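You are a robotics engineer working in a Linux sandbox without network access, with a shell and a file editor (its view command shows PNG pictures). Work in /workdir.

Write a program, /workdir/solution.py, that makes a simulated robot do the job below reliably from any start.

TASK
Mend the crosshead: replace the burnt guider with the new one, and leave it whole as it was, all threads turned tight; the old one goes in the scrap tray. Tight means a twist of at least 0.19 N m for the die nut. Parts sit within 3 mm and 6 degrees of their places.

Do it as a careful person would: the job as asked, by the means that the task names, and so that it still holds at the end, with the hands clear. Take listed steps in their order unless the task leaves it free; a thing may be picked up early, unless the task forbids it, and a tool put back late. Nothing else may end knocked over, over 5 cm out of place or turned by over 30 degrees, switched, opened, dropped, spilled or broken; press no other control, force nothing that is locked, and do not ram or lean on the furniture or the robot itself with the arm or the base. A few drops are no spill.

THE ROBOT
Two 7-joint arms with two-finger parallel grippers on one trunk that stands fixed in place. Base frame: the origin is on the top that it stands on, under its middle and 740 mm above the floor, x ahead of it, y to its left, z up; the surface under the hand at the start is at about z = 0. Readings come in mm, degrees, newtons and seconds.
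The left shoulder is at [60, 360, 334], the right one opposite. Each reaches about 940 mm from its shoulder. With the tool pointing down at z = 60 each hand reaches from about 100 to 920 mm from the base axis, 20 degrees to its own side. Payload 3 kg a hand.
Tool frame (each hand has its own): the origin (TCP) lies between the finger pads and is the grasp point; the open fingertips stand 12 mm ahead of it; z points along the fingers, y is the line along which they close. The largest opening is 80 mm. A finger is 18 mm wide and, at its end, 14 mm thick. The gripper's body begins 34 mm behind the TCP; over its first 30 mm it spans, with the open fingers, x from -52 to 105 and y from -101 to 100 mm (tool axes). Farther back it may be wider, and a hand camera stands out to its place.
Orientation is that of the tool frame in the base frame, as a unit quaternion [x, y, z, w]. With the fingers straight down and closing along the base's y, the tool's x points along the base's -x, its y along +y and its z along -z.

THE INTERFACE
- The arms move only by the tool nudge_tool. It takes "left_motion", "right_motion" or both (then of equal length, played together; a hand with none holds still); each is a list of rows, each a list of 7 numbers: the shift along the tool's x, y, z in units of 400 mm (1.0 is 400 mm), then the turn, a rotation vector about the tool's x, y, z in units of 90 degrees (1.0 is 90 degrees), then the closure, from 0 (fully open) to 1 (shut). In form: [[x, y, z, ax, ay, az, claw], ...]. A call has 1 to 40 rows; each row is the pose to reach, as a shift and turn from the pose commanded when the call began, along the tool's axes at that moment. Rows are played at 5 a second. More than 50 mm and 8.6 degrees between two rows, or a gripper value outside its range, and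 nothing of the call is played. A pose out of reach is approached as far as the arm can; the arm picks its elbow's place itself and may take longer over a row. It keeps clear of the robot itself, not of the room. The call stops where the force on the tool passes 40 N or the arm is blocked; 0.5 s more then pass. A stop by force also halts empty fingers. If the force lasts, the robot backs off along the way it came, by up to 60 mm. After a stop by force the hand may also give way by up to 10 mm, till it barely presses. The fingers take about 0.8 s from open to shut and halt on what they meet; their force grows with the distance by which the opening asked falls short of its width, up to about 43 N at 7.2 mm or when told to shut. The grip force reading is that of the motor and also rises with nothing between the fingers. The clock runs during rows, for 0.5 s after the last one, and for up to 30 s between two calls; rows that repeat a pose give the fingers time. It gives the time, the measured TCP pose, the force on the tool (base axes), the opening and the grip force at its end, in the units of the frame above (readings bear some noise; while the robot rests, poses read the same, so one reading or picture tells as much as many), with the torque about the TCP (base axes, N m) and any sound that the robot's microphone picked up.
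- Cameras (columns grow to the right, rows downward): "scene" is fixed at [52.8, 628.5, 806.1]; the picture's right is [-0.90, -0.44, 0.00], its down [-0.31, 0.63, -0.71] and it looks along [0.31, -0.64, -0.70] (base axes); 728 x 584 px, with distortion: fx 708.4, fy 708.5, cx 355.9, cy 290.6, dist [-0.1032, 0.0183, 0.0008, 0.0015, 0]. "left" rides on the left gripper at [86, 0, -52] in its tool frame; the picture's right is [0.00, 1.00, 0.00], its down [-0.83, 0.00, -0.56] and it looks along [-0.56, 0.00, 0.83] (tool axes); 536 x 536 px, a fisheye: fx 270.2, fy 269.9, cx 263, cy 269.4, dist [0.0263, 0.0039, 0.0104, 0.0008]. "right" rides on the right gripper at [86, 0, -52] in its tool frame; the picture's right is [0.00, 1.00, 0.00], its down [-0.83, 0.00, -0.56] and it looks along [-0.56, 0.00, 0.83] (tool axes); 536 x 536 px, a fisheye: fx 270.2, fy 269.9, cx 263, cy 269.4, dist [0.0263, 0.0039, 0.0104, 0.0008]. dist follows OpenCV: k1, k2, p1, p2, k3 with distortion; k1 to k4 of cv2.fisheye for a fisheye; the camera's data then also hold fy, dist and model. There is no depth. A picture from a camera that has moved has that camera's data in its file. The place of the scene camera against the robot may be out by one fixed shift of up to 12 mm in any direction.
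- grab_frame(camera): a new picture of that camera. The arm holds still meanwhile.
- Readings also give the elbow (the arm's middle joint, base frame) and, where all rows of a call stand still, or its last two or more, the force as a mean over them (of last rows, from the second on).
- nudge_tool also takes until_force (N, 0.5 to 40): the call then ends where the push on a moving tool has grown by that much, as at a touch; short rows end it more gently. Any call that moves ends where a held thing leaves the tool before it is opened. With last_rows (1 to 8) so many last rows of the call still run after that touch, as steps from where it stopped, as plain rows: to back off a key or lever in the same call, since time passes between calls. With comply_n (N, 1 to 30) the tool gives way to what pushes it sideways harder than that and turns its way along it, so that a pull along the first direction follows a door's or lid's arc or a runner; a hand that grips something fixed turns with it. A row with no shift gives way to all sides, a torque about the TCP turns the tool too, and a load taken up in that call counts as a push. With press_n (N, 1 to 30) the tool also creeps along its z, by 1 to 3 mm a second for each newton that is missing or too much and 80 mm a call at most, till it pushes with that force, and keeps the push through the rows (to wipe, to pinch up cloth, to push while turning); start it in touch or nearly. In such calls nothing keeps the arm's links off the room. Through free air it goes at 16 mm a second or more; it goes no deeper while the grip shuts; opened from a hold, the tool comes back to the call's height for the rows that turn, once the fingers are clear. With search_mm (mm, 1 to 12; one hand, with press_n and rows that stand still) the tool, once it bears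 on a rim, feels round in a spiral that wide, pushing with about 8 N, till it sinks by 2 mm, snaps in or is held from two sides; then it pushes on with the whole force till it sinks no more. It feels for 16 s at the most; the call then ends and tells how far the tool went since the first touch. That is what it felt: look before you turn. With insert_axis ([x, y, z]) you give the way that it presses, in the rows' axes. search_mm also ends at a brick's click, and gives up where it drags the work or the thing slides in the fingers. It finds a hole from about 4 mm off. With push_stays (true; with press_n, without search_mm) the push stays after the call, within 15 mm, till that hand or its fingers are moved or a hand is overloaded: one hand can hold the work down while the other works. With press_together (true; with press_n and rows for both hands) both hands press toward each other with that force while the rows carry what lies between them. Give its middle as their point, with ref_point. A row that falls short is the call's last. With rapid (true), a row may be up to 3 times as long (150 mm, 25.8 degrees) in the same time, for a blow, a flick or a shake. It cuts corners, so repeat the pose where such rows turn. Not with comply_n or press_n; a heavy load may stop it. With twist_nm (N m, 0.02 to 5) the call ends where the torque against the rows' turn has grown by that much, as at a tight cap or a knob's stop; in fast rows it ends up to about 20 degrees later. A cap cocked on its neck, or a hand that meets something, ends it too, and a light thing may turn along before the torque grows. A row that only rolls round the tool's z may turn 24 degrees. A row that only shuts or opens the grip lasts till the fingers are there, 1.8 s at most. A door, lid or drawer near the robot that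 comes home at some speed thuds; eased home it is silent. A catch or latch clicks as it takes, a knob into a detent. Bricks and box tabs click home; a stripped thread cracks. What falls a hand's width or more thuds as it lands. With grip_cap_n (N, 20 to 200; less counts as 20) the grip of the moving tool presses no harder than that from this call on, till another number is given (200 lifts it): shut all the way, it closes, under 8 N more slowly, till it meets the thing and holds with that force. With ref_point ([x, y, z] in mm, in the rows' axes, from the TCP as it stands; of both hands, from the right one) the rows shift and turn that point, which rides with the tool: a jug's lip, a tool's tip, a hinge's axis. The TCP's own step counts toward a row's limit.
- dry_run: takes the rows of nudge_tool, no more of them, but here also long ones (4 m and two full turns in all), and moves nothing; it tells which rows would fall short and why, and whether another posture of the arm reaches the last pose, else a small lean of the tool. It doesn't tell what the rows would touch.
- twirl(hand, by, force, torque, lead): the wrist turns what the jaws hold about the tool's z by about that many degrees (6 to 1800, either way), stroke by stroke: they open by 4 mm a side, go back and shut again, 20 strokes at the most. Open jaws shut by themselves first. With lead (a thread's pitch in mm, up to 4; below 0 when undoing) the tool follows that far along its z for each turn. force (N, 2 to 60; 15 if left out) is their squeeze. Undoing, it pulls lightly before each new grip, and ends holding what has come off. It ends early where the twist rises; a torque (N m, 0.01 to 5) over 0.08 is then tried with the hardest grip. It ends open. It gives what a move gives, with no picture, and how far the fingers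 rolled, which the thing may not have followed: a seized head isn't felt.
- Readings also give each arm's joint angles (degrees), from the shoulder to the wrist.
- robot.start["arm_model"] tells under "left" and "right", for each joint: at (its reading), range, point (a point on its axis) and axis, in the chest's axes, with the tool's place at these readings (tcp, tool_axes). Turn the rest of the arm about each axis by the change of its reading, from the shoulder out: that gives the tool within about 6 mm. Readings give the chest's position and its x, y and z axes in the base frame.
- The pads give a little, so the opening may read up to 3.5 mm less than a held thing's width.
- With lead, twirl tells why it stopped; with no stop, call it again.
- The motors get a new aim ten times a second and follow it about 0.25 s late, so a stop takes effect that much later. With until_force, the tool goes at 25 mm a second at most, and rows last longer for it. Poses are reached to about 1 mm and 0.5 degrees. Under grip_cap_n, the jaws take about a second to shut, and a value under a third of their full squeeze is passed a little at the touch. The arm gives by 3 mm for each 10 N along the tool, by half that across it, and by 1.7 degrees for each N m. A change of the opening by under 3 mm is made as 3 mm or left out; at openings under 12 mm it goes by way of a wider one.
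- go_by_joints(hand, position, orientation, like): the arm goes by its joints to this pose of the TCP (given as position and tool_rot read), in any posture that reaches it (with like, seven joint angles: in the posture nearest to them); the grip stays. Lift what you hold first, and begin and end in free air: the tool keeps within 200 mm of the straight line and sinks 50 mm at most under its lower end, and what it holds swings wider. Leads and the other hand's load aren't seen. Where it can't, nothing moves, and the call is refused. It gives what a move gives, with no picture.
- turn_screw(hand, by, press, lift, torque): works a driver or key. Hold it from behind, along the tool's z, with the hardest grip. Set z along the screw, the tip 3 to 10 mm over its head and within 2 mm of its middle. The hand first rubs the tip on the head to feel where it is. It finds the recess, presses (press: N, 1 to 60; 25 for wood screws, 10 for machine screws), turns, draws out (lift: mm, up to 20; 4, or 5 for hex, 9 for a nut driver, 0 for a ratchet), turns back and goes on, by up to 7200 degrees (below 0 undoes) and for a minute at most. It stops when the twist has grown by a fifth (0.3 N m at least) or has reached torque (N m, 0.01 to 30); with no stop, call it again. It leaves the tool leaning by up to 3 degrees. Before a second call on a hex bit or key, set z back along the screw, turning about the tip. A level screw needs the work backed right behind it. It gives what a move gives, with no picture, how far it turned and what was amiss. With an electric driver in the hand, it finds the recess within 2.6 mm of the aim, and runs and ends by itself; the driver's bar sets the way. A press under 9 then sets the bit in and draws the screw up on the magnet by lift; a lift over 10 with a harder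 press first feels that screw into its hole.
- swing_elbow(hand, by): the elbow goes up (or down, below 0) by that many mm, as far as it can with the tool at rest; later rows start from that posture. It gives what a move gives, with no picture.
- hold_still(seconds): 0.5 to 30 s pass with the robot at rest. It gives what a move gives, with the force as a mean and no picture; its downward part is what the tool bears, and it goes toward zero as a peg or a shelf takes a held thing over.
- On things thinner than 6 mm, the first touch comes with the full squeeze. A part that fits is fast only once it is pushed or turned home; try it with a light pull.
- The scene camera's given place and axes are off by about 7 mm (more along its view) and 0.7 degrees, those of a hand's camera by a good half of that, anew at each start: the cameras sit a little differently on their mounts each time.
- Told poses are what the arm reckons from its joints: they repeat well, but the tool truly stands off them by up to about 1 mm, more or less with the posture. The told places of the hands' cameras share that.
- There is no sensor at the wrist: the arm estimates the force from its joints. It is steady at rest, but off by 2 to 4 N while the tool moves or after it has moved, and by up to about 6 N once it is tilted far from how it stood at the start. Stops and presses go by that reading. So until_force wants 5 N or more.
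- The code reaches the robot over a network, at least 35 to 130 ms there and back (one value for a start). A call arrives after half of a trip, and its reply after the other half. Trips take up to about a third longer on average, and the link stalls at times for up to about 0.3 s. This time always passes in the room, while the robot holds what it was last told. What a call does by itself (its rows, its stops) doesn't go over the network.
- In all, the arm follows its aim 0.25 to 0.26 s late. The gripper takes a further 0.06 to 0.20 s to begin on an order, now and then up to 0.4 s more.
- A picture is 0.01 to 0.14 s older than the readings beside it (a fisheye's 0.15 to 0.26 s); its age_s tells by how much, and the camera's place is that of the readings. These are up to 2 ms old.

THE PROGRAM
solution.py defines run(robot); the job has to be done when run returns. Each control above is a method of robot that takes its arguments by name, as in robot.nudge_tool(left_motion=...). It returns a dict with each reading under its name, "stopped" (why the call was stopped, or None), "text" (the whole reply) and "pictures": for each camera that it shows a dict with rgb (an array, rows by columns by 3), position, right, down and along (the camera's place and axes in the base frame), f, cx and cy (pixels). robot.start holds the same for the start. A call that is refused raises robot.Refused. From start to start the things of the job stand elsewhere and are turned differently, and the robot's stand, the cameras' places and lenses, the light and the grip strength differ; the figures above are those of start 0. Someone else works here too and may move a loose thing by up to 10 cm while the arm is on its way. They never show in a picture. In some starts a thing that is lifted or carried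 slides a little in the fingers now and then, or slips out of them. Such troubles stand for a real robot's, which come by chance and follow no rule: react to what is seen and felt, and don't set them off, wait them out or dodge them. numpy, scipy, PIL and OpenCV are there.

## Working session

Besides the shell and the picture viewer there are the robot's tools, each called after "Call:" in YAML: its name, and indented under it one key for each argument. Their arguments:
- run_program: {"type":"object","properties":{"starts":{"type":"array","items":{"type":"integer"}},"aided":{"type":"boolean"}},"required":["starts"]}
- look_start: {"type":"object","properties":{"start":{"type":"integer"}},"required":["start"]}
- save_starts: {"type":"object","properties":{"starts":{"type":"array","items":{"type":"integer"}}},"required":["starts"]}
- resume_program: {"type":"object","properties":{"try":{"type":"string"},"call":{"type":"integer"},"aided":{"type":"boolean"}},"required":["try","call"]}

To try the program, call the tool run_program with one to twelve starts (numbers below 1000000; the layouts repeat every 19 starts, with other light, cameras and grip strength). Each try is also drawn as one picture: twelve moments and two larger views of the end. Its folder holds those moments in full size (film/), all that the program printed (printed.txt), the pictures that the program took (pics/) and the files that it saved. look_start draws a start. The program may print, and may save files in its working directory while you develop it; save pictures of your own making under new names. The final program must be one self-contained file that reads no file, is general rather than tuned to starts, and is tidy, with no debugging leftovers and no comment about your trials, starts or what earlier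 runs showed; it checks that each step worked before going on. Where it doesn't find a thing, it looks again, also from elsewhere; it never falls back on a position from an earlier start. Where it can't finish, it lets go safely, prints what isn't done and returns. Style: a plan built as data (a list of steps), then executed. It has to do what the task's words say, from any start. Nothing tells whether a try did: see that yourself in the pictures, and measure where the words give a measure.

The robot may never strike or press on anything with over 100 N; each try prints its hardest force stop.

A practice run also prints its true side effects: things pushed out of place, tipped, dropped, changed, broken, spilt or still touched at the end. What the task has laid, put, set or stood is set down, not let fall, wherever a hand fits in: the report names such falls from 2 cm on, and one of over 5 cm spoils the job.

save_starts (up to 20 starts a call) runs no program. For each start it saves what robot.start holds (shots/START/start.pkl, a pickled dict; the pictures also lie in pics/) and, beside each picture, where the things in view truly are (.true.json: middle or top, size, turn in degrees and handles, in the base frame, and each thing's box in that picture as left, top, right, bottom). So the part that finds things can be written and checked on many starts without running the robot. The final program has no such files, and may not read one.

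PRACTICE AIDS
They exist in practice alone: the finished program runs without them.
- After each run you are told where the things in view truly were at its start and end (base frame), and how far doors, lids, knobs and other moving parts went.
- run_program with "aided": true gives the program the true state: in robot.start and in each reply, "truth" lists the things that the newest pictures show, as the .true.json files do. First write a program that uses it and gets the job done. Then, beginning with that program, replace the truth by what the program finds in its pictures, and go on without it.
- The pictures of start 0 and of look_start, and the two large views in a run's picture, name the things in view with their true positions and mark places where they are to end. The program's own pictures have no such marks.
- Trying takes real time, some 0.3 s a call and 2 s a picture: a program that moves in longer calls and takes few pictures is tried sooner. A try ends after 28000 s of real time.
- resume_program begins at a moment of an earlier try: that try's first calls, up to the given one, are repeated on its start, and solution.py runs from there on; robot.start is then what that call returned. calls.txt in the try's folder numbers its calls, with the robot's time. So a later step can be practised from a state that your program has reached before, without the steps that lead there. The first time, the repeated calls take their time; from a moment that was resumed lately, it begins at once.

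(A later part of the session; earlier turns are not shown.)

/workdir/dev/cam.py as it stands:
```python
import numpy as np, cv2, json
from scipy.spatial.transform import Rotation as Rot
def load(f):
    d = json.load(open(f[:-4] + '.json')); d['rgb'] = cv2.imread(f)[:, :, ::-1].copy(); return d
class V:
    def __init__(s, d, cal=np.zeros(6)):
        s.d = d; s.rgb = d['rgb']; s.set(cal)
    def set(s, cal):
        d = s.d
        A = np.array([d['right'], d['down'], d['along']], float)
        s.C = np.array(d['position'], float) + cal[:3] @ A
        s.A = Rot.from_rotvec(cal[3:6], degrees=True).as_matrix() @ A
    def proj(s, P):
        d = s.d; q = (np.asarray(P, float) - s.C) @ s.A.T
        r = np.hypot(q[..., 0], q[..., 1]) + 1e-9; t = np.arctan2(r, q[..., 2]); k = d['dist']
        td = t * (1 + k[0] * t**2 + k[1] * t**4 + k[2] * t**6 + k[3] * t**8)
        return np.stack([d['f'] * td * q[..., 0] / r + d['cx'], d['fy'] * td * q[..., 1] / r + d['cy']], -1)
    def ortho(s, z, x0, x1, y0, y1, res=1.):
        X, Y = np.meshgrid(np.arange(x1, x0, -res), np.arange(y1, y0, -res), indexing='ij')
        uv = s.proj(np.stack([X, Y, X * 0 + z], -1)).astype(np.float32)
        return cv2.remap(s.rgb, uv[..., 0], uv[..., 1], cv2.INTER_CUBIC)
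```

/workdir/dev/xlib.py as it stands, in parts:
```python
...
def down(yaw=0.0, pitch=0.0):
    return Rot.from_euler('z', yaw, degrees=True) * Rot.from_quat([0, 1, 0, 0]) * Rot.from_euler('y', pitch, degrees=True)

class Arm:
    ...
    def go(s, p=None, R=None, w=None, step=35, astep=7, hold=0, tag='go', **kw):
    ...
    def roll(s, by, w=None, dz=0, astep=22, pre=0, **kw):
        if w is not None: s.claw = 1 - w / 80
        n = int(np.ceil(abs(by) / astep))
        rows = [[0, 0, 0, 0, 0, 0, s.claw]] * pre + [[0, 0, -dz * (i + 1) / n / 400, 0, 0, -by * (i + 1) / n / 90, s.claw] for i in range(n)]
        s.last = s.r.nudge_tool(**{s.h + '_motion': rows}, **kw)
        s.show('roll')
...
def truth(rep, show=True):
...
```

Call:
resume_program:
  try: "008_start5"
  call: 106
  aided: true

```text
start 5: the program ran to its end; ended at 255 s after 40 calls; force stops 0; side effects: xh nut is still touched; picture: runs/009_start5/film.png
truly, at the start (base frame, mm): new guider middle [301.0, 36.0, 25.0], turned -127.0 degrees; crosshead die middle [305.0, 150.0, 130.0], turned -90.0 degrees; pressure ring middle [305.0, 150.0, 139.0], turned -90.0 degrees; die nut middle [305.0, 150.0, 115.0], turned -90.0 degrees; scrap top [364.0, -88.0, 4.0], turned -112.0 degrees; leaflet middle [509.0, 241.0, 133.0], turned -81.0 degrees; scrap tray middle [364.0, -88.0, 18.0], turned -112.0 degrees
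truly, at the end (base frame, mm): new guider middle [301.0, 36.0, 25.0], turned -127.0 degrees; die carrier middle [305.0, 150.0, 103.0], turned -85.0 degrees; crosshead die middle [306.0, 150.0, 130.0], turned -85.0 degrees; pressure ring middle [305.0, 150.0, 139.0], turned -85.0 degrees; die nut middle [305.0, 150.0, 115.0], turned -11.0 degrees; scrap top [364.0, -88.0, 4.0], turned -112.0 degrees; leaflet middle [509.0, 241.0, 133.0], turned -81.0 degrees; scrap tray middle [364.0, -88.0, 18.0], turned -112.0 degrees

roll t 229.9 p [305.8, 150.5, 130.0] e [   0.     0.7 -155.8] F [-0.1, 1.2, 1.1] M [-0.24, 0.03, 0.18] w 61.6 0.0 q7 -99.7 
grip t 231.7 p [306.2, 150.1, 129.7] e [   0.1    0.7 -156.1] F [0.6, 2.9, 1.2] M [-0.34, -0.02, 0.16] w 52.0 27.1 q7 -99.3 
call mark
roll t 237.3 p [304.5, 149.7, 128.4] e [-0.1 -0.2  3.6] F [-1.0, -2.9, 2.0] M [0.12, 0.16, 0.07] w 52.0 27.2 q7 85.6 
   T e nut [305, 150, 115] y29 t0
None
grip t 239.3 p [304.5, 149.7, 128.4] e [-0.1 -0.2  3.6] F [1.6, 0.0, 1.4] M [0.08, 0.16, 0.12] w 62.0 0.1 q7 85.7 
roll t 241.9 p [305.9, 149.8, 129.0] e [  -0.     0.5 -155.9] F [0.6, 0.9, 1.3] M [-0.1, 0.12, 0.18] w 62.0 0.0 q7 -99.7 
grip t 243.7 p [305.9, 149.9, 128.9] e [  -0.     0.4 -156.2] F [1.5, -0.3, 1.7] M [-0.11, 0.33, 0.11] w 51.6 27.0 q7 -99.4 
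roll t 245.6 p [306.2, 149.3, 128.7] e [  0.2   0.4 163.1] F [0.9, -0.1, 0.2] M [-0.35, 0.33, -0.2] w 51.6 26.6 q7 -60.8 stopped in row 6 (right hand): the torque grew by the amount asked; the com
   T e nut [305, 150, 115] y-9 t0
stopped in row 6 (right hand): the torque grew by the amount asked; the commanded pose is now the measured one
hold_still t 246.7 p [306.2, 149.3, 128.7] e [  0.2   0.4 163.1] F [0.9, 0.6, -0.2] M [-0.24, 0.33, -0.24] w 51.6 27.1 q7 -60.8 
roll t 247.7 p [306.2, 149.3, 128.7] e [  0.2   0.4 162.2] F [1.7, 0.9, 0.4] M [-0.04, 0.39, 0.39] w 51.6 27.6 q7 -60.0 
   T e nut [305, 150, 115] y-10 t0
roll t 248.7 p [306.1, 149.2, 128.5] e [ -0.    0.2 160.8] F [1.5, 1.2, 1.4] M [-0.15, 0.25, 0.78] w 51.8 27.1 q7 -58.7 
   T e nut [305, 150, 115] y-11 t0
roll t 249.7 p [306.0, 149.2, 128.6] e [  0.    0.4 158.9] F [0.2, 0.9, 0.8] M [-0.14, 0.12, 0.76] w 52.0 27.3 q7 -56.9 
   T e nut [305, 150, 115] y-11 t0
roll t 250.8 p [306.1, 149.1, 128.6] e [ -0.    0.2 156.6] F [-0.3, -0.1, 0.5] M [-0.17, 0.01, 0.64] w 52.0 26.9 q7 -54.8 
   T e nut [305, 150, 115] y-11 t0
roll t 251.8 p [306.1, 149.0, 128.5] e [  0.    0.4 154.3] F [1.3, -0.9, 1.0] M [-0.09, 0.2, 0.54] w 52.0 26.7 q7 -52.7 
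   T e nut [305, 150, 115] y-11 t0
roll t 252.8 p [305.9, 149.1, 128.5] e [ -0.1   0.2 152.3] F [1.3, 0.6, 0.2] M [-0.09, 0.1, 0.46] w 51.8 27.1 q7 -50.8 
   T e nut [305, 150, 115] y-11 t0
roll t 253.8 p [306.1, 148.9, 128.5] e [ -0.1   0.2 150.2] F [1.8, -0.5, 0.7] M [-0.02, 0.27, 0.44] w 51.6 27.2 q7 -49.0 
   T e nut [305, 150, 115] y-11 t0
roll t 254.8 p [305.9, 149.0, 128.6] e [ -0.1   0.2 148.8] F [0.0, 2.0, 1.3] M [-0.23, 0.08, 0.75] w 51.6 27.5 q7 -47.6 
   T e nut [305, 150, 115] y-11 t0
```

```bash
cd /workdir; d=$(ls -d runs/* | tail -1); echo $d; cat $d/printed.txt | grep -v "^grip" | sed 's/ e \[.*\] F/ F/' | cut -c1-230 | head -30; tail -1 $d/calls.txt
```

```text
runs/009_start5
go t 177.4 p [305.8, 149.9, 136.6] F [1.4, -1.5, -0.2] M [0.06, 0.52, 0.17] w 51.6 26.6 q7 -99.7 
roll t 180.0 p [304.3, 149.7, 135.8] F [-1.1, -3.6, -0.3] M [-0.04, 0.15, 0.16] w 51.6 26.9 q7 84.5 
   T e nut [305, 150, 122] y151 t0
roll t 184.6 p [306.1, 150.0, 135.1] F [0.2, 0.5, 1.1] M [-0.05, 0.07, 0.15] w 61.6 0.0 q7 -100.1 
roll t 189.1 p [304.4, 149.5, 134.0] F [-2.6, -2.1, 2.2] M [-0.28, 0.07, 0.07] w 52.0 27.1 q7 84.9 
   T e nut [305, 150, 121] y-49 t0
roll t 193.8 p [306.1, 150.0, 133.8] F [1.0, 0.8, 1.4] M [-0.18, 0.16, 0.12] w 62.0 0.0 q7 -99.6 
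roll t 198.2 p [304.4, 149.4, 132.7] F [-3.0, -2.5, 0.9] M [-0.03, 0.18, 0.06] w 51.6 26.7 q7 84.9 
   T e nut [305, 150, 119] y111 t0
roll t 202.9 p [305.7, 150.5, 132.6] F [1.0, 0.3, -0.3] M [-0.18, 0.09, 0.13] w 61.6 0.1 q7 -99.8 
roll t 207.2 p [304.9, 149.6, 131.3] F [-2.8, -2.0, 2.3] M [-0.14, 0.06, 0.19] w 52.0 26.7 q7 85.4 
   T e nut [305, 150, 118] y-90 t0
roll t 211.8 p [306.2, 150.1, 131.4] F [0.8, 0.6, 1.0] M [-0.13, 0.1, 0.03] w 62.0 0.1 q7 -99.8 
roll t 216.2 p [304.1, 149.3, 130.9] F [-3.1, -2.7, -0.2] M [0.19, 0.34, 0.17] w 52.0 27.1 q7 85.8 
   T e nut [305, 150, 117] y70 t0
roll t 220.9 p [305.6, 150.1, 130.7] F [0.6, -0.2, 0.7] M [-0.01, 0.19, 0.14] w 62.0 0.1 q7 -99.5 
roll t 225.3 p [304.8, 149.6, 129.4] F [-1.4, -3.2, 2.0] M [0.03, 0.15, 0.08] w 51.6 26.9 q7 85.6 
   T e nut [305, 150, 116] y-130 t0
roll t 229.9 p [305.8, 150.5, 130.0] F [-0.1, 1.2, 1.1] M [-0.24, 0.03, 0.18] w 61.6 0.0 q7 -99.7 
call mark
roll t 237.3 p [304.5, 149.7, 128.4] F [-1.0, -2.9, 2.0] M [0.12, 0.16, 0.07] w 52.0 27.2 q7 85.6 
   T e nut [305, 150, 115] y29 t0
None
roll t 241.9 p [305.9, 149.8, 129.0] F [0.6, 0.9, 1.3] M [-0.1, 0.12, 0.18] w 62.0 0.0 q7 -99.7 
roll t 245.6 p [306.2, 149.3, 128.7] F [0.9, -0.1, 0.2] M [-0.35, 0.33, -0.2] w 51.6 26.6 q7 -60.8 stopped in row 6 (right hand): the torque grew by the amount asked; the com
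   T e nut [305, 150, 115] y-9 t0
stopped in row 6 (right hand): the torque grew by the amount asked; the commanded pose is now the measured one
hold_still t 246.7 p [306.2, 149.3, 128.7] F [0.9, 0.6, -0.2] M [-0.24, 0.33, -0.24] w 51.6 27.1 q7 -60.8 
roll t 247.7 p [306.2, 149.3, 128.7] F [1.7, 0.9, 0.4] M [-0.04, 0.39, 0.39] w 51.6 27.6 q7 -60.0 
   T e nut [305, 150, 115] y-10 t0
146 254.8 s grab_frame
```

```bash
cd /workdir/dev; cat > e9.py <<'EOF'
def run(robot):
    a = Arm(robot, 'right'); b = Arm(robot, 'left')
    a.show = b.show = lambda tag: None
    T = truth(robot.start, False)
    out = []
    def pic(tag):
        r = a.pic(); T.update(truth(r, False)); out.append((tag, r['pictures']['right'], {k: v for k, v in a.last.items() if k not in ('pictures',)}))
    b.go([300, 560, 400], step=45)
    a.go([340, -120, 330], down(0, 15), step=45, hold=1); pic('A')
    a.go([340, 170, 330], down(0, 15), step=45, hold=1); pic('B')
    c = np.array(T['die nut']['centre'])[:2]
    a.go([*c, 205], down(0), hold=2); pic('C')
    a.roll(110); a.go(hold=0); pic('C')
    a.roll(110); a.go(hold=0); pic('C')
    a.roll(-130)
    g = np.array(T['new guider']['centre'])
    a.go([g[0], g[1], 200], step=45); a.go([g[0], g[1], 135], hold=2); pic('G')
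    pickle.dump((out, T), open('data.pkl', 'wb'))
EOF
cat xlib.py e9.py > ../solution.py
```

```text
(no output)
```

Call:
run_program:
  starts: [19,20,21,22,23,25,26,27,28,29,30,31]
  aided: true

```text
start 19: the program ran to its end; ended at 17 s after 17 calls; force stops 0; side effects: none; picture: runs/010_start19/film.png
truly, at the start (base frame, mm): new guider middle [219.0, 127.0, 25.0], turned 142.0 degrees; crosshead die middle [305.0, 150.0, 130.0], turned -90.0 degrees; pressure ring middle [305.0, 150.0, 139.0], turned -90.0 degrees; die nut middle [305.0, 150.0, 115.0], turned -90.0 degrees; scrap top [362.0, -37.0, 4.0], turned 131.0 degrees; leaflet middle [614.0, 115.0, 133.0], turned -91.0 degrees; scrap tray middle [362.0, -37.0, 18.0], turned 131.0 degrees
truly, at the end (base frame, mm): new guider middle [219.0, 127.0, 25.0], turned 142.0 degrees; crosshead die middle [305.0, 150.0, 130.0], turned -90.0 degrees; pressure ring middle [305.0, 150.0, 139.0], turned -90.0 degrees; die nut middle [305.0, 150.0, 115.0], turned -90.0 degrees; scrap top [362.0, -37.0, 4.0], turned 131.0 degrees; scrap tray middle [362.0, -37.0, 18.0], turned 131.0 degrees; leaflet middle [614.0, 115.0, 133.0], turned -91.0 degrees

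start 20: the program ran to its end; ended at 16 s after 17 calls; force stops 0; side effects: none; picture: runs/010_start20/film.png
truly, at the start (base frame, mm): new guider middle [302.0, 85.0, 9.0], turned -82.0 degrees; crosshead die middle [205.0, 150.0, 130.0], turned -90.0 degrees; pressure ring middle [205.0, 150.0, 139.0], turned -90.0 degrees; die nut middle [205.0, 150.0, 115.0], turned -90.0 degrees; scrap top [284.0, -112.0, 4.0], turned -93.0 degrees; leaflet middle [459.0, 51.0, 133.0], turned -88.0 degrees; scrap tray middle [284.0, -112.0, 18.0], turned -93.0 degrees
truly, at the end (base frame, mm): new guider middle [302.0, 85.0, 9.0], turned -82.0 degrees; crosshead die middle [205.0, 150.0, 130.0], turned -90.0 degrees; pressure ring middle [205.0, 150.0, 139.0], turned -90.0 degrees; die nut middle [205.0, 150.0, 115.0], turned -90.0 degrees; scrap top [284.0, -112.0, 4.0], turned -93.0 degrees; leaflet middle [459.0, 51.0, 133.0], turned -88.0 degrees; scrap tray middle [284.0, -112.0, 18.0], turned -93.0 degrees

start 21: the program ran to its end; ended at 17 s after 17 calls; force stops 0; side effects: none; picture: runs/010_start21/film.png
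truly, at the start (base frame, mm): new guider middle [260.0, 37.0, 25.0], turned -115.0 degrees; crosshead die middle [255.0, 150.0, 130.0], turned -90.0 degrees; pressure ring middle [255.0, 150.0, 139.0], turned -90.0 degrees; die nut middle [255.0, 150.0, 115.0], turned -90.0 degrees; scrap top [328.0, -117.0, 4.0], turned -89.0 degrees; leaflet middle [535.0, 230.0, 133.0], turned -97.0 degrees
truly, at the end (base frame, mm): new guider middle [260.0, 37.0, 25.0], turned -115.0 degrees; crosshead die middle [255.0, 150.0, 130.0], turned -90.0 degrees; pressure ring middle [255.0, 150.0, 139.0], turned -90.0 degrees; die nut middle [255.0, 150.0, 115.0], turned -90.0 degrees; scrap top [328.0, -117.0, 4.0], turned -89.0 degrees; scrap tray middle [328.0, -117.0, 18.0], turned -89.0 degrees; leaflet middle [535.0, 230.0, 133.0], turned -97.0 degrees

start 22: the program ran to its end; ended at 20 s after 17 calls; force stops 0; side effects: none; picture: runs/010_start22/film.png
truly, at the start (base frame, mm): new guider middle [155.0, -38.0, 25.0], turned 104.0 degrees; crosshead die middle [255.0, 50.0, 130.0], turned -90.0 degrees; pressure ring middle [255.0, 50.0, 139.0], turned -90.0 degrees; die nut middle [255.0, 50.0, 115.0], turned -90.0 degrees; scrap top [311.0, -203.0, 4.0], turned 82.0 degrees; leaflet middle [552.0, 125.0, 133.0], turned -83.0 degrees; scrap tray middle [311.0, -203.0, 18.0], turned 82.0 degrees
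truly, at the end (base frame, mm): new guider middle [155.0, -38.0, 25.0], turned 104.0 degrees; crosshead die middle [255.0, 50.0, 130.0], turned -90.0 degrees; pressure ring middle [255.0, 50.0, 139.0], turned -90.0 degrees; die nut middle [255.0, 50.0, 115.0], turned -90.0 degrees; scrap top [311.0, -203.0, 4.0], turned 82.0 degrees; scrap tray middle [311.0, -203.0, 18.0], turned 82.0 degrees; leaflet middle [552.0, 125.0, 133.0], turned -83.0 degrees

start 23: the program ran to its end; ended at 21 s after 17 calls; force stops 0; side effects: none; picture: runs/010_start23/film.png
truly, at the start (base frame, mm): new guider middle [329.0, -267.0, 25.0], turned -64.0 degrees; crosshead die middle [305.0, 0.0, 130.0], turned -90.0 degrees; pressure ring middle [305.0, 0.0, 139.0], turned -90.0 degrees; die nut middle [305.0, 0.0, 115.0], turned -90.0 degrees; scrap top [369.0, -164.0, 4.0], turned -172.0 degrees; leaflet middle [584.0, -3.0, 133.0], turned -86.0 degrees; scrap tray middle [369.0, -164.0, 18.0], turned -172.0 degrees
truly, at the end (base frame, mm): new guider middle [329.0, -267.0, 25.0], turned -64.0 degrees; crosshead die middle [305.0, 0.0, 130.0], turned -90.0 degrees; pressure ring middle [305.0, 0.0, 139.0], turned -90.0 degrees; die nut middle [305.0, 0.0, 115.0], turned -90.0 degrees; scrap top [369.0, -164.0, 4.0], turned -172.0 degrees; scrap tray middle [369.0, -164.0, 18.0], turned -172.0 degrees; leaflet middle [584.0, -3.0, 133.0], turned -86.0 degrees

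start 25: the program ran to its end; ended at 19 s after 17 calls; force stops 0; side effects: none; picture: runs/010_start25/film.png
truly, at the start (base frame, mm): new guider middle [270.0, -140.0, 25.0], turned 21.0 degrees; crosshead die middle [255.0, 100.0, 130.0], turned -90.0 degrees; pressure ring middle [255.0, 100.0, 139.0], turned -90.0 degrees; die nut middle [255.0, 100.0, 115.0], turned -90.0 degrees; scrap top [358.0, -43.0, 4.0], turned -158.0 degrees; leaflet middle [591.0, 107.0, 133.0], turned -87.0 degrees
truly, at the end (base frame, mm): new guider middle [270.0, -140.0, 25.0], turned 21.0 degrees; crosshead die middle [255.0, 100.0, 130.0], turned -90.0 degrees; pressure ring middle [255.0, 100.0, 139.0], turned -90.0 degrees; die nut middle [255.0, 100.0, 115.0], turned -90.0 degrees; scrap top [358.0, -43.0, 4.0], turned -158.0 degrees; scrap tray middle [358.0, -43.0, 18.0], turned -158.0 degrees; leaflet middle [591.0, 107.0, 133.0], turned -87.0 degrees

start 26: the program ran to its end; ended at 17 s after 17 calls; force stops 0; side effects: none; picture: runs/010_start26/film.png
truly, at the start (base frame, mm): new guider middle [193.0, 61.0, 25.0], turned 117.0 degrees; crosshead die middle [205.0, 150.0, 130.0], turned -90.0 degrees; pressure ring middle [205.0, 150.0, 139.0], turned -90.0 degrees; die nut middle [205.0, 150.0, 115.0], turned -90.0 degrees; scrap top [300.0, -116.0, 4.0], turned -59.0 degrees; leaflet middle [416.0, 261.0, 133.0], turned -73.0 degrees; scrap tray middle [300.0, -116.0, 18.0], turned -59.0 degrees
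truly, at the end (base frame, mm): new guider middle [193.0, 61.0, 25.0], turned 117.0 degrees; crosshead die middle [205.0, 150.0, 130.0], turned -90.0 degrees; pressure ring middle [205.0, 150.0, 139.0], turned -90.0 degrees; die nut middle [205.0, 150.0, 115.0], turned -90.0 degrees; scrap top [300.0, -116.0, 4.0], turned -59.0 degrees; scrap tray middle [300.0, -116.0, 18.0], turned -59.0 degrees; leaflet middle [416.0, 261.0, 133.0], turned -73.0 degrees

start 27: the program ran to its end; ended at 18 s after 17 calls; force stops 0; side effects: none; picture: runs/010_start27/film.png
truly, at the start (base frame, mm): new guider middle [358.0, -66.0, 25.0], turned -134.0 degrees; crosshead die middle [305.0, 50.0, 130.0], turned -90.0 degrees; pressure ring middle [305.0, 50.0, 139.0], turned -90.0 degrees; die nut middle [305.0, 50.0, 115.0], turned -90.0 degrees; scrap top [349.0, -205.0, 4.0], turned -89.0 degrees; leaflet middle [620.0, 38.0, 133.0], turned -78.0 degrees; scrap tray middle [349.0, -205.0, 18.0], turned -89.0 degrees
truly, at the end (base frame, mm): new guider middle [358.0, -66.0, 25.0], turned -134.0 degrees; crosshead die middle [305.0, 50.0, 130.0], turned -90.0 degrees; pressure ring middle [305.0, 50.0, 139.0], turned -90.0 degrees; die nut middle [305.0, 50.0, 115.0], turned -90.0 degrees; scrap top [349.0, -205.0, 4.0], turned -89.0 degrees; scrap tray middle [349.0, -205.0, 18.0], turned -89.0 degrees; leaflet middle [620.0, 38.0, 133.0], turned -78.0 degrees

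start 28: the program ran to its end; ended at 18 s after 17 calls; force stops 0; side effects: none; picture: runs/010_start28/film.png
truly, at the start (base frame, mm): new guider middle [343.0, 72.0, 25.0], turned -161.0 degrees; crosshead die middle [255.0, 200.0, 130.0], turned -90.0 degrees; pressure ring middle [255.0, 200.0, 139.0], turned -90.0 degrees; die nut middle [255.0, 200.0, 115.0], turned -90.0 degrees; scrap top [89.0, 122.0, 4.0], turned 12.0 degrees; leaflet middle [545.0, 186.0, 133.0], turned -107.0 degrees
truly, at the end (base frame, mm): new guider middle [343.0, 72.0, 25.0], turned -161.0 degrees; crosshead die middle [255.0, 200.0, 130.0], turned -90.0 degrees; pressure ring middle [255.0, 200.0, 139.0], turned -90.0 degrees; die nut middle [255.0, 200.0, 115.0], turned -90.0 degrees; scrap top [89.0, 122.0, 4.0], turned 12.0 degrees; leaflet middle [545.0, 186.0, 133.0], turned -107.0 degrees; scrap tray middle [89.0, 122.0, 18.0], turned 12.0 degrees

start 29: the program ran to its end; ended at 17 s after 17 calls; force stops 0; side effects: none; picture: runs/010_start29/film.png
truly, at the start (base frame, mm): new guider middle [453.0, 121.0, 25.0], turned 0.0 degrees; crosshead die middle [305.0, 150.0, 130.0], turned -90.0 degrees; pressure ring middle [305.0, 150.0, 139.0], turned -90.0 degrees; die nut middle [305.0, 150.0, 115.0], turned -90.0 degrees; scrap top [415.0, -111.0, 4.0], turned 102.0 degrees; leaflet middle [626.0, 35.0, 133.0], turned -95.0 degrees; scrap tray middle [415.0, -111.0, 18.0], turned 102.0 degrees
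truly, at the end (base frame, mm): new guider middle [453.0, 121.0, 25.0], turned 0.0 degrees; crosshead die middle [305.0, 150.0, 130.0], turned -90.0 degrees; pressure ring middle [305.0, 150.0, 139.0], turned -90.0 degrees; die nut middle [305.0, 150.0, 115.0], turned -90.0 degrees; scrap top [415.0, -111.0, 4.0], turned 102.0 degrees; leaflet middle [626.0, 35.0, 133.0], turned -95.0 degrees; scrap tray middle [415.0, -111.0, 18.0], turned 102.0 degrees

start 30: the program ran to its end; ended at 18 s after 17 calls; force stops 0; side effects: none; picture: runs/010_start30/film.png
truly, at the start (base frame, mm): new guider middle [359.0, -11.0, 9.0], turned 1.0 degrees; crosshead die middle [305.0, 100.0, 130.0], turned -90.0 degrees; pressure ring middle [305.0, 100.0, 139.0], turned -90.0 degrees; die nut middle [305.0, 100.0, 115.0], turned -90.0 degrees; scrap top [172.0, -68.0, 4.0], turned -85.0 degrees; leaflet middle [629.0, 16.0, 133.0], turned -93.0 degrees
truly, at the end (base frame, mm): new guider middle [359.0, -11.0, 9.0], turned 1.0 degrees; crosshead die middle [305.0, 100.0, 130.0], turned -90.0 degrees; pressure ring middle [305.0, 100.0, 139.0], turned -90.0 degrees; die nut middle [305.0, 100.0, 115.0], turned -90.0 degrees; scrap top [172.0, -68.0, 4.0], turned -85.0 degrees; scrap tray middle [172.0, -68.0, 18.0], turned -85.0 degrees; leaflet middle [629.0, 16.0, 133.0], turned -93.0 degrees

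start 31: the program ran to its end; ended at 18 s after 17 calls; force stops 0; side effects: none; picture: runs/010_start31/film.png
truly, at the start (base frame, mm): new guider middle [185.0, 153.0, 25.0], turned 48.0 degrees; crosshead die middle [255.0, 200.0, 130.0], turned -90.0 degrees; pressure ring middle [255.0, 200.0, 139.0], turned -90.0 degrees; die nut middle [255.0, 200.0, 115.0], turned -90.0 degrees; scrap top [330.0, -11.0, 4.0], turned -66.0 degrees; leaflet middle [579.0, 155.0, 133.0], turned -100.0 degrees
truly, at the end (base frame, mm): new guider middle [185.0, 153.0, 25.0], turned 48.0 degrees; crosshead die middle [255.0, 200.0, 130.0], turned -90.0 degrees; pressure ring middle [255.0, 200.0, 139.0], turned -90.0 degrees; die nut middle [255.0, 200.0, 115.0], turned -90.0 degrees; scrap top [330.0, -11.0, 4.0], turned -66.0 degrees; scrap tray middle [330.0, -11.0, 18.0], turned -66.0 degrees; leaflet middle [579.0, 155.0, 133.0], turned -100.0 degrees
```

```bash
ls /workdir/runs
```

```text
002_start5
003_start5
004_start5
005_start5
006_start5
007_start16
008_start5
009_start5
010_start19
010_start20
010_start21
010_start22
010_start23
010_start25
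010_start26
010_start27
010_start28
010_start29
010_start30
010_start31
```

Call:
run_program:
  starts: [24,32,33,34,35,36,37]
  aided: true

```text
start 24: the program ran to its end; ended at 17 s after 17 calls; force stops 0; side effects: none; picture: runs/011_start24/film.png
truly, at the start (base frame, mm): new guider middle [301.0, 36.0, 25.0], turned -127.0 degrees; crosshead die middle [305.0, 150.0, 130.0], turned -90.0 degrees; pressure ring middle [305.0, 150.0, 139.0], turned -90.0 degrees; die nut middle [305.0, 150.0, 115.0], turned -90.0 degrees; scrap top [364.0, -88.0, 4.0], turned -112.0 degrees; leaflet middle [509.0, 241.0, 133.0], turned -81.0 degrees; scrap tray middle [364.0, -88.0, 18.0], turned -112.0 degrees
truly, at the end (base frame, mm): new guider middle [301.0, 36.0, 25.0], turned -127.0 degrees; crosshead die middle [305.0, 150.0, 130.0], turned -90.0 degrees; pressure ring middle [305.0, 150.0, 139.0], turned -90.0 degrees; die nut middle [305.0, 150.0, 115.0], turned -90.0 degrees; scrap top [364.0, -88.0, 4.0], turned -112.0 degrees; scrap tray middle [364.0, -88.0, 18.0], turned -112.0 degrees; leaflet middle [509.0, 241.0, 133.0], turned -81.0 degrees

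start 32: the program ran to its end; ended at 21 s after 17 calls; force stops 0; side effects: none; picture: runs/011_start32/film.png
truly, at the start (base frame, mm): new guider middle [151.0, -37.0, 25.0], turned 126.0 degrees; crosshead die middle [255.0, 50.0, 130.0], turned -90.0 degrees; pressure ring middle [255.0, 50.0, 139.0], turned -90.0 degrees; die nut middle [255.0, 50.0, 115.0], turned -90.0 degrees; scrap top [321.0, -98.0, 4.0], turned -173.0 degrees; leaflet middle [579.0, 65.0, 133.0], turned -94.0 degrees
truly, at the end (base frame, mm): new guider middle [151.0, -37.0, 25.0], turned 126.0 degrees; die nut middle [255.0, 50.0, 115.0], turned -90.0 degrees; scrap top [321.0, -98.0, 4.0], turned -173.0 degrees; scrap tray middle [321.0, -98.0, 18.0], turned -173.0 degrees; leaflet middle [579.0, 65.0, 133.0], turned -94.0 degrees

start 33: the program ran to its end; ended at 17 s after 17 calls; force stops 0; side effects: none; picture: runs/011_start33/film.png
truly, at the start (base frame, mm): new guider middle [427.0, 66.0, 25.0], turned -155.0 degrees; crosshead die middle [305.0, 150.0, 130.0], turned -90.0 degrees; pressure ring middle [305.0, 150.0, 139.0], turned -90.0 degrees; die nut middle [305.0, 150.0, 115.0], turned -90.0 degrees; scrap top [364.0, -118.0, 4.0], turned -60.0 degrees; leaflet middle [605.0, 119.0, 133.0], turned -82.0 degrees; scrap tray middle [364.0, -118.0, 18.0], turned -60.0 degrees
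truly, at the end (base frame, mm): new guider middle [427.0, 66.0, 25.0], turned -155.0 degrees; crosshead die middle [305.0, 150.0, 130.0], turned -90.0 degrees; pressure ring middle [305.0, 150.0, 139.0], turned -90.0 degrees; die nut middle [305.0, 150.0, 115.0], turned -90.0 degrees; scrap top [364.0, -118.0, 4.0], turned -60.0 degrees; leaflet middle [605.0, 119.0, 133.0], turned -82.0 degrees; scrap tray middle [364.0, -118.0, 18.0], turned -60.0 degrees

start 34: the program ran to its end; ended at 21 s after 17 calls; force stops 0; side effects: none; picture: runs/011_start34/film.png
truly, at the start (base frame, mm): new guider middle [146.0, -116.0, 25.0], turned -142.0 degrees; crosshead die middle [255.0, 0.0, 130.0], turned -90.0 degrees; pressure ring middle [255.0, 0.0, 139.0], turned -90.0 degrees; die nut middle [255.0, 0.0, 115.0], turned -90.0 degrees; scrap top [322.0, -249.0, 4.0], turned -89.0 degrees; leaflet middle [560.0, -79.0, 133.0], turned -100.0 degrees; scrap tray middle [322.0, -249.0, 18.0], turned -89.0 degrees
truly, at the end (base frame, mm): new guider middle [146.0, -116.0, 25.0], turned -142.0 degrees; crosshead die middle [255.0, 0.0, 130.0], turned -90.0 degrees; pressure ring middle [255.0, 0.0, 139.0], turned -90.0 degrees; die nut middle [255.0, 0.0, 115.0], turned -90.0 degrees; scrap top [322.0, -249.0, 4.0], turned -89.0 degrees; scrap tray middle [322.0, -249.0, 18.0], turned -89.0 degrees; leaflet middle [560.0, -79.0, 133.0], turned -100.0 degrees

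start 35: the program ran to its end; ended at 20 s after 17 calls; force stops 0; side effects: none; picture: runs/011_start35/film.png
truly, at the start (base frame, mm): new guider middle [99.0, -186.0, 25.0], turned 130.0 degrees; crosshead die middle [255.0, 50.0, 130.0], turned -90.0 degrees; pressure ring middle [255.0, 50.0, 139.0], turned -90.0 degrees; die nut middle [255.0, 50.0, 115.0], turned -90.0 degrees; scrap top [287.0, -119.0, 4.0], turned 108.0 degrees; leaflet middle [516.0, 142.0, 133.0], turned -98.0 degrees; scrap tray middle [287.0, -119.0, 18.0], turned 108.0 degrees
truly, at the end (base frame, mm): new guider middle [99.0, -186.0, 25.0], turned 130.0 degrees; crosshead die middle [255.0, 50.0, 130.0], turned -90.0 degrees; die nut middle [255.0, 50.0, 115.0], turned -90.0 degrees; scrap top [287.0, -119.0, 4.0], turned 108.0 degrees; scrap tray middle [287.0, -119.0, 18.0], turned 108.0 degrees

start 36: the program ran to its end; ended at 18 s after 17 calls; force stops 0; side effects: none; picture: runs/011_start36/film.png
truly, at the start (base frame, mm): new guider middle [201.0, 114.0, 25.0], turned -10.0 degrees; crosshead die middle [255.0, 200.0, 130.0], turned -90.0 degrees; pressure ring middle [255.0, 200.0, 139.0], turned -90.0 degrees; die nut middle [255.0, 200.0, 115.0], turned -90.0 degrees; scrap top [307.0, 7.0, 4.0], turned -3.0 degrees; leaflet middle [568.0, 259.0, 133.0], turned -94.0 degrees; scrap tray middle [307.0, 7.0, 18.0], turned -3.0 degrees
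truly, at the end (base frame, mm): new guider middle [201.0, 114.0, 25.0], turned -10.0 degrees; crosshead die middle [255.0, 200.0, 130.0], turned -90.0 degrees; pressure ring middle [255.0, 200.0, 139.0], turned -90.0 degrees; die nut middle [255.0, 200.0, 115.0], turned -90.0 degrees; scrap top [307.0, 7.0, 4.0], turned -3.0 degrees; scrap tray middle [307.0, 7.0, 18.0], turned -3.0 degrees; leaflet middle [568.0, 259.0, 133.0], turned -94.0 degrees

start 37: the program ran to its end; ended at 19 s after 17 calls; force stops 0; side effects: none; picture: runs/011_start37/film.png
truly, at the start (base frame, mm): crosshead die middle [305.0, 100.0, 130.0], turned -90.0 degrees; die nut middle [305.0, 100.0, 115.0], turned -90.0 degrees; scrap top [397.0, -158.0, 4.0], turned -102.0 degrees; leaflet middle [494.0, 157.0, 133.0], turned -83.0 degrees
truly, at the end (base frame, mm): new guider middle [174.0, -41.0, 25.0], turned 30.0 degrees; crosshead die middle [305.0, 100.0, 130.0], turned -90.0 degrees; die nut middle [305.0, 100.0, 115.0], turned -90.0 degrees; scrap top [397.0, -158.0, 4.0], turned -102.0 degrees; scrap tray middle [397.0, -158.0, 18.0], turned -102.0 degrees; leaflet middle [494.0, 157.0, 133.0], turned -83.0 degrees
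```

```bash
cd /workdir; mkdir -p data; for s in $(seq 19 37); do cp runs/01[01]_start$s/data.pkl data/$s.pkl; done; python3 - <<'EOF'
import pickle,cv2,numpy as np
rows=[]
for s in (20,28,30):
    out,T=pickle.load(open(f'data/{s}.pkl','rb'))
    rows.append(np.hstack([out[i][1]['rgb'][:470,:,::-1] for i in (0,1,3,5)]))
cv2.imwrite('pics/m.png',cv2.resize(np.vstack(rows),None,fx=.8,fy=.8,interpolation=cv2.INTER_AREA))
EOF
```

```text
(no output)
```

View /workdir/pics/m.png

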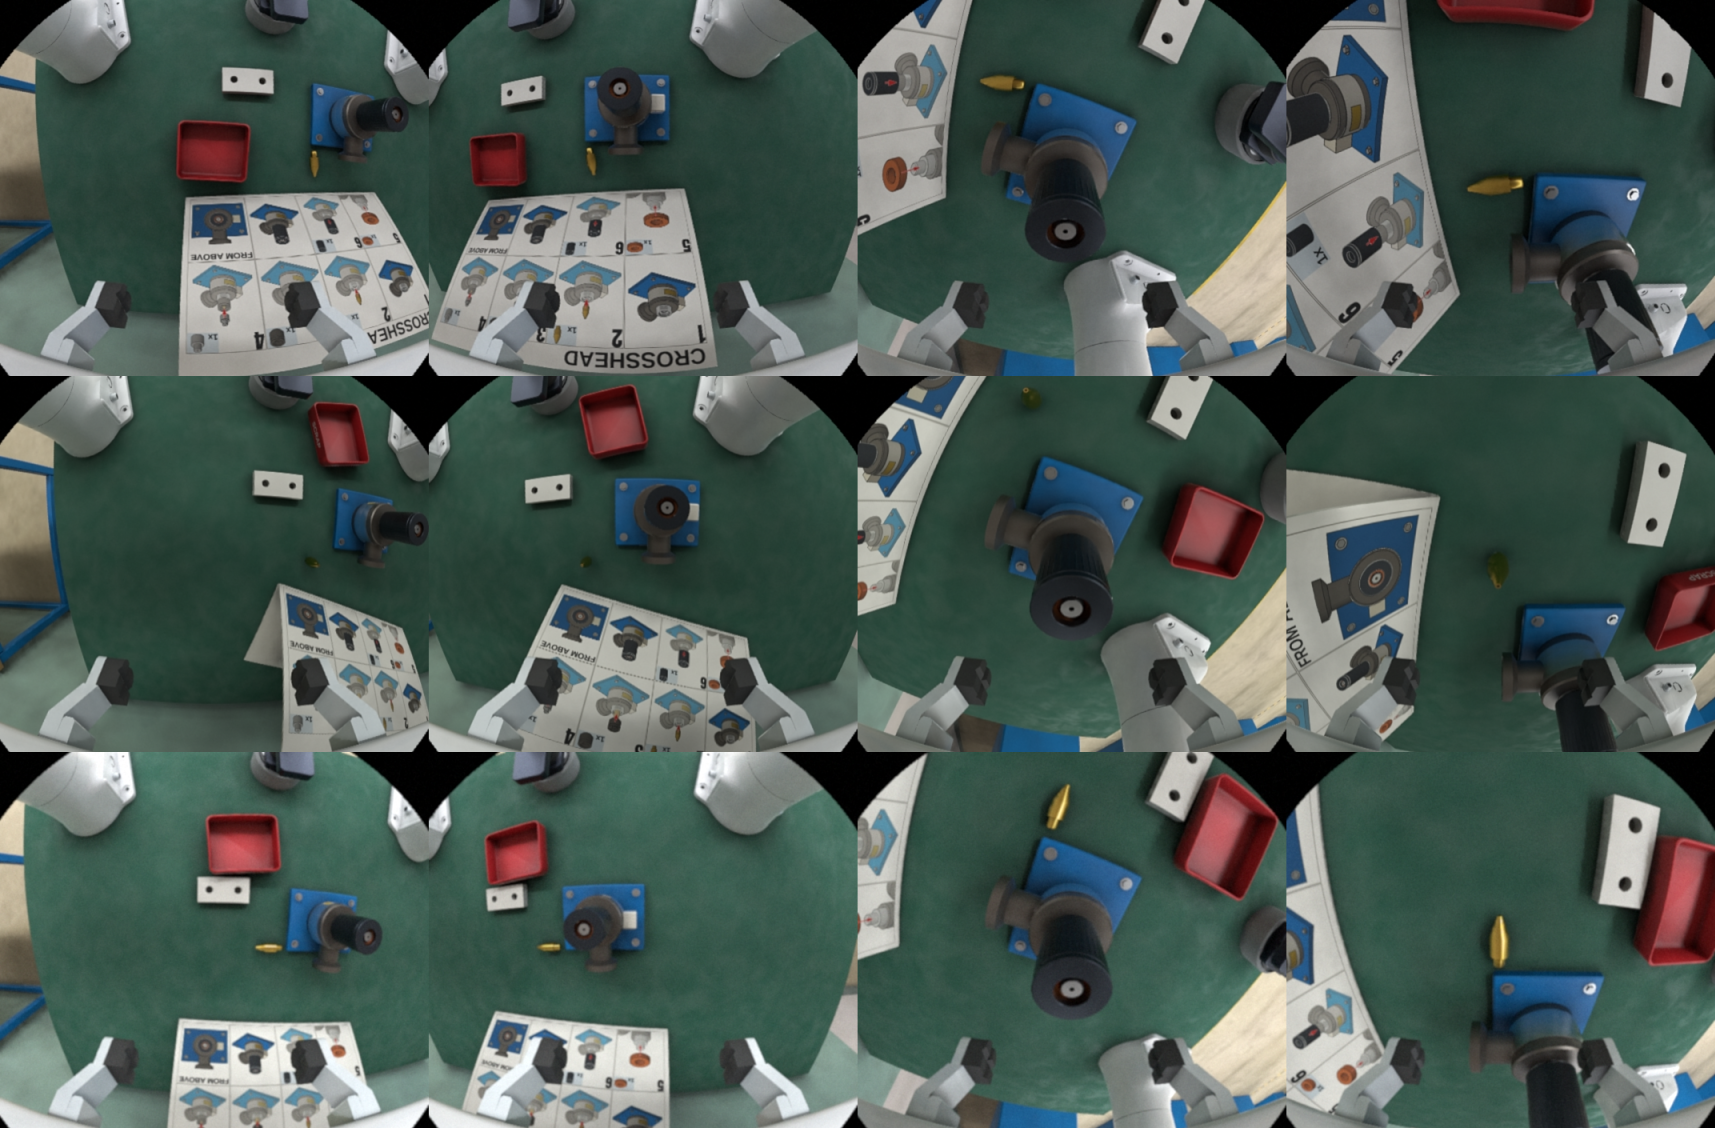

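```bash
cd /workdir; cat > dev/g4.py <<'EOF'
from geo import *
import pickle
cal = np.load('dev/cal5.npy')
def vplane(v, c, z0, z1, half, res, d=None):
    # picture resampled on the vertical plane through c that faces the camera
    if d is None:
        d = v.C[:2] - c; d = d / np.linalg.norm(d); d = np.array([-d[1], d[0]])
    Z, S = np.meshgrid(np.arange(z1, z0, -res), np.arange(-half, half, res), indexing='ij')
    uv = v.proj(np.stack([c[0] + S * d[0], c[1] + S * d[1], Z], -1)).astype(np.float32)
    return cv2.remap(v.rgb, uv[..., 0], uv[..., 1], cv2.INTER_CUBIC)
def grid(m, step, every=2):
    m = (255 * (m / 255.) ** .7).astype(np.uint8).copy()
    for i in range(0, m.shape[0], step): m[i, ::4] = 255
    for i in range(0, m.shape[1], step): m[::4, i] = 255
    return m[:, :, ::-1]
out, T = pickle.load(open('data/30.pkl', 'rb')); v = V(out[5][1])
a = grid(v.ortho(9, 339, 379, -46, 24, .1).transpose(1, 0, 2), 50)
out, T = pickle.load(open('data/20.pkl', 'rb')); v = V(out[5][1])
b = grid(v.ortho(9, 267, 337, 65, 105, .1), 50)
v = V(load('runs/006_start5/pics/168_right.png'), cal)
c = grid(vplane(v, np.array([305.5, 149.6]), 133, 203, 20, .1), 50)
v = V(load('runs/006_start5/pics/161_right.png'), cal)
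d = grid(vplane(v, np.array([301.5, 35.2]), -10, 60, 20, .1), 50)
cv2.imwrite('pics/m.png', np.hstack([a[:700,:400], b[:700,:400], c[:700,:400], d[:700,:400]]))
EOF
python3 dev/g4.py
```

```text
(no output)
```

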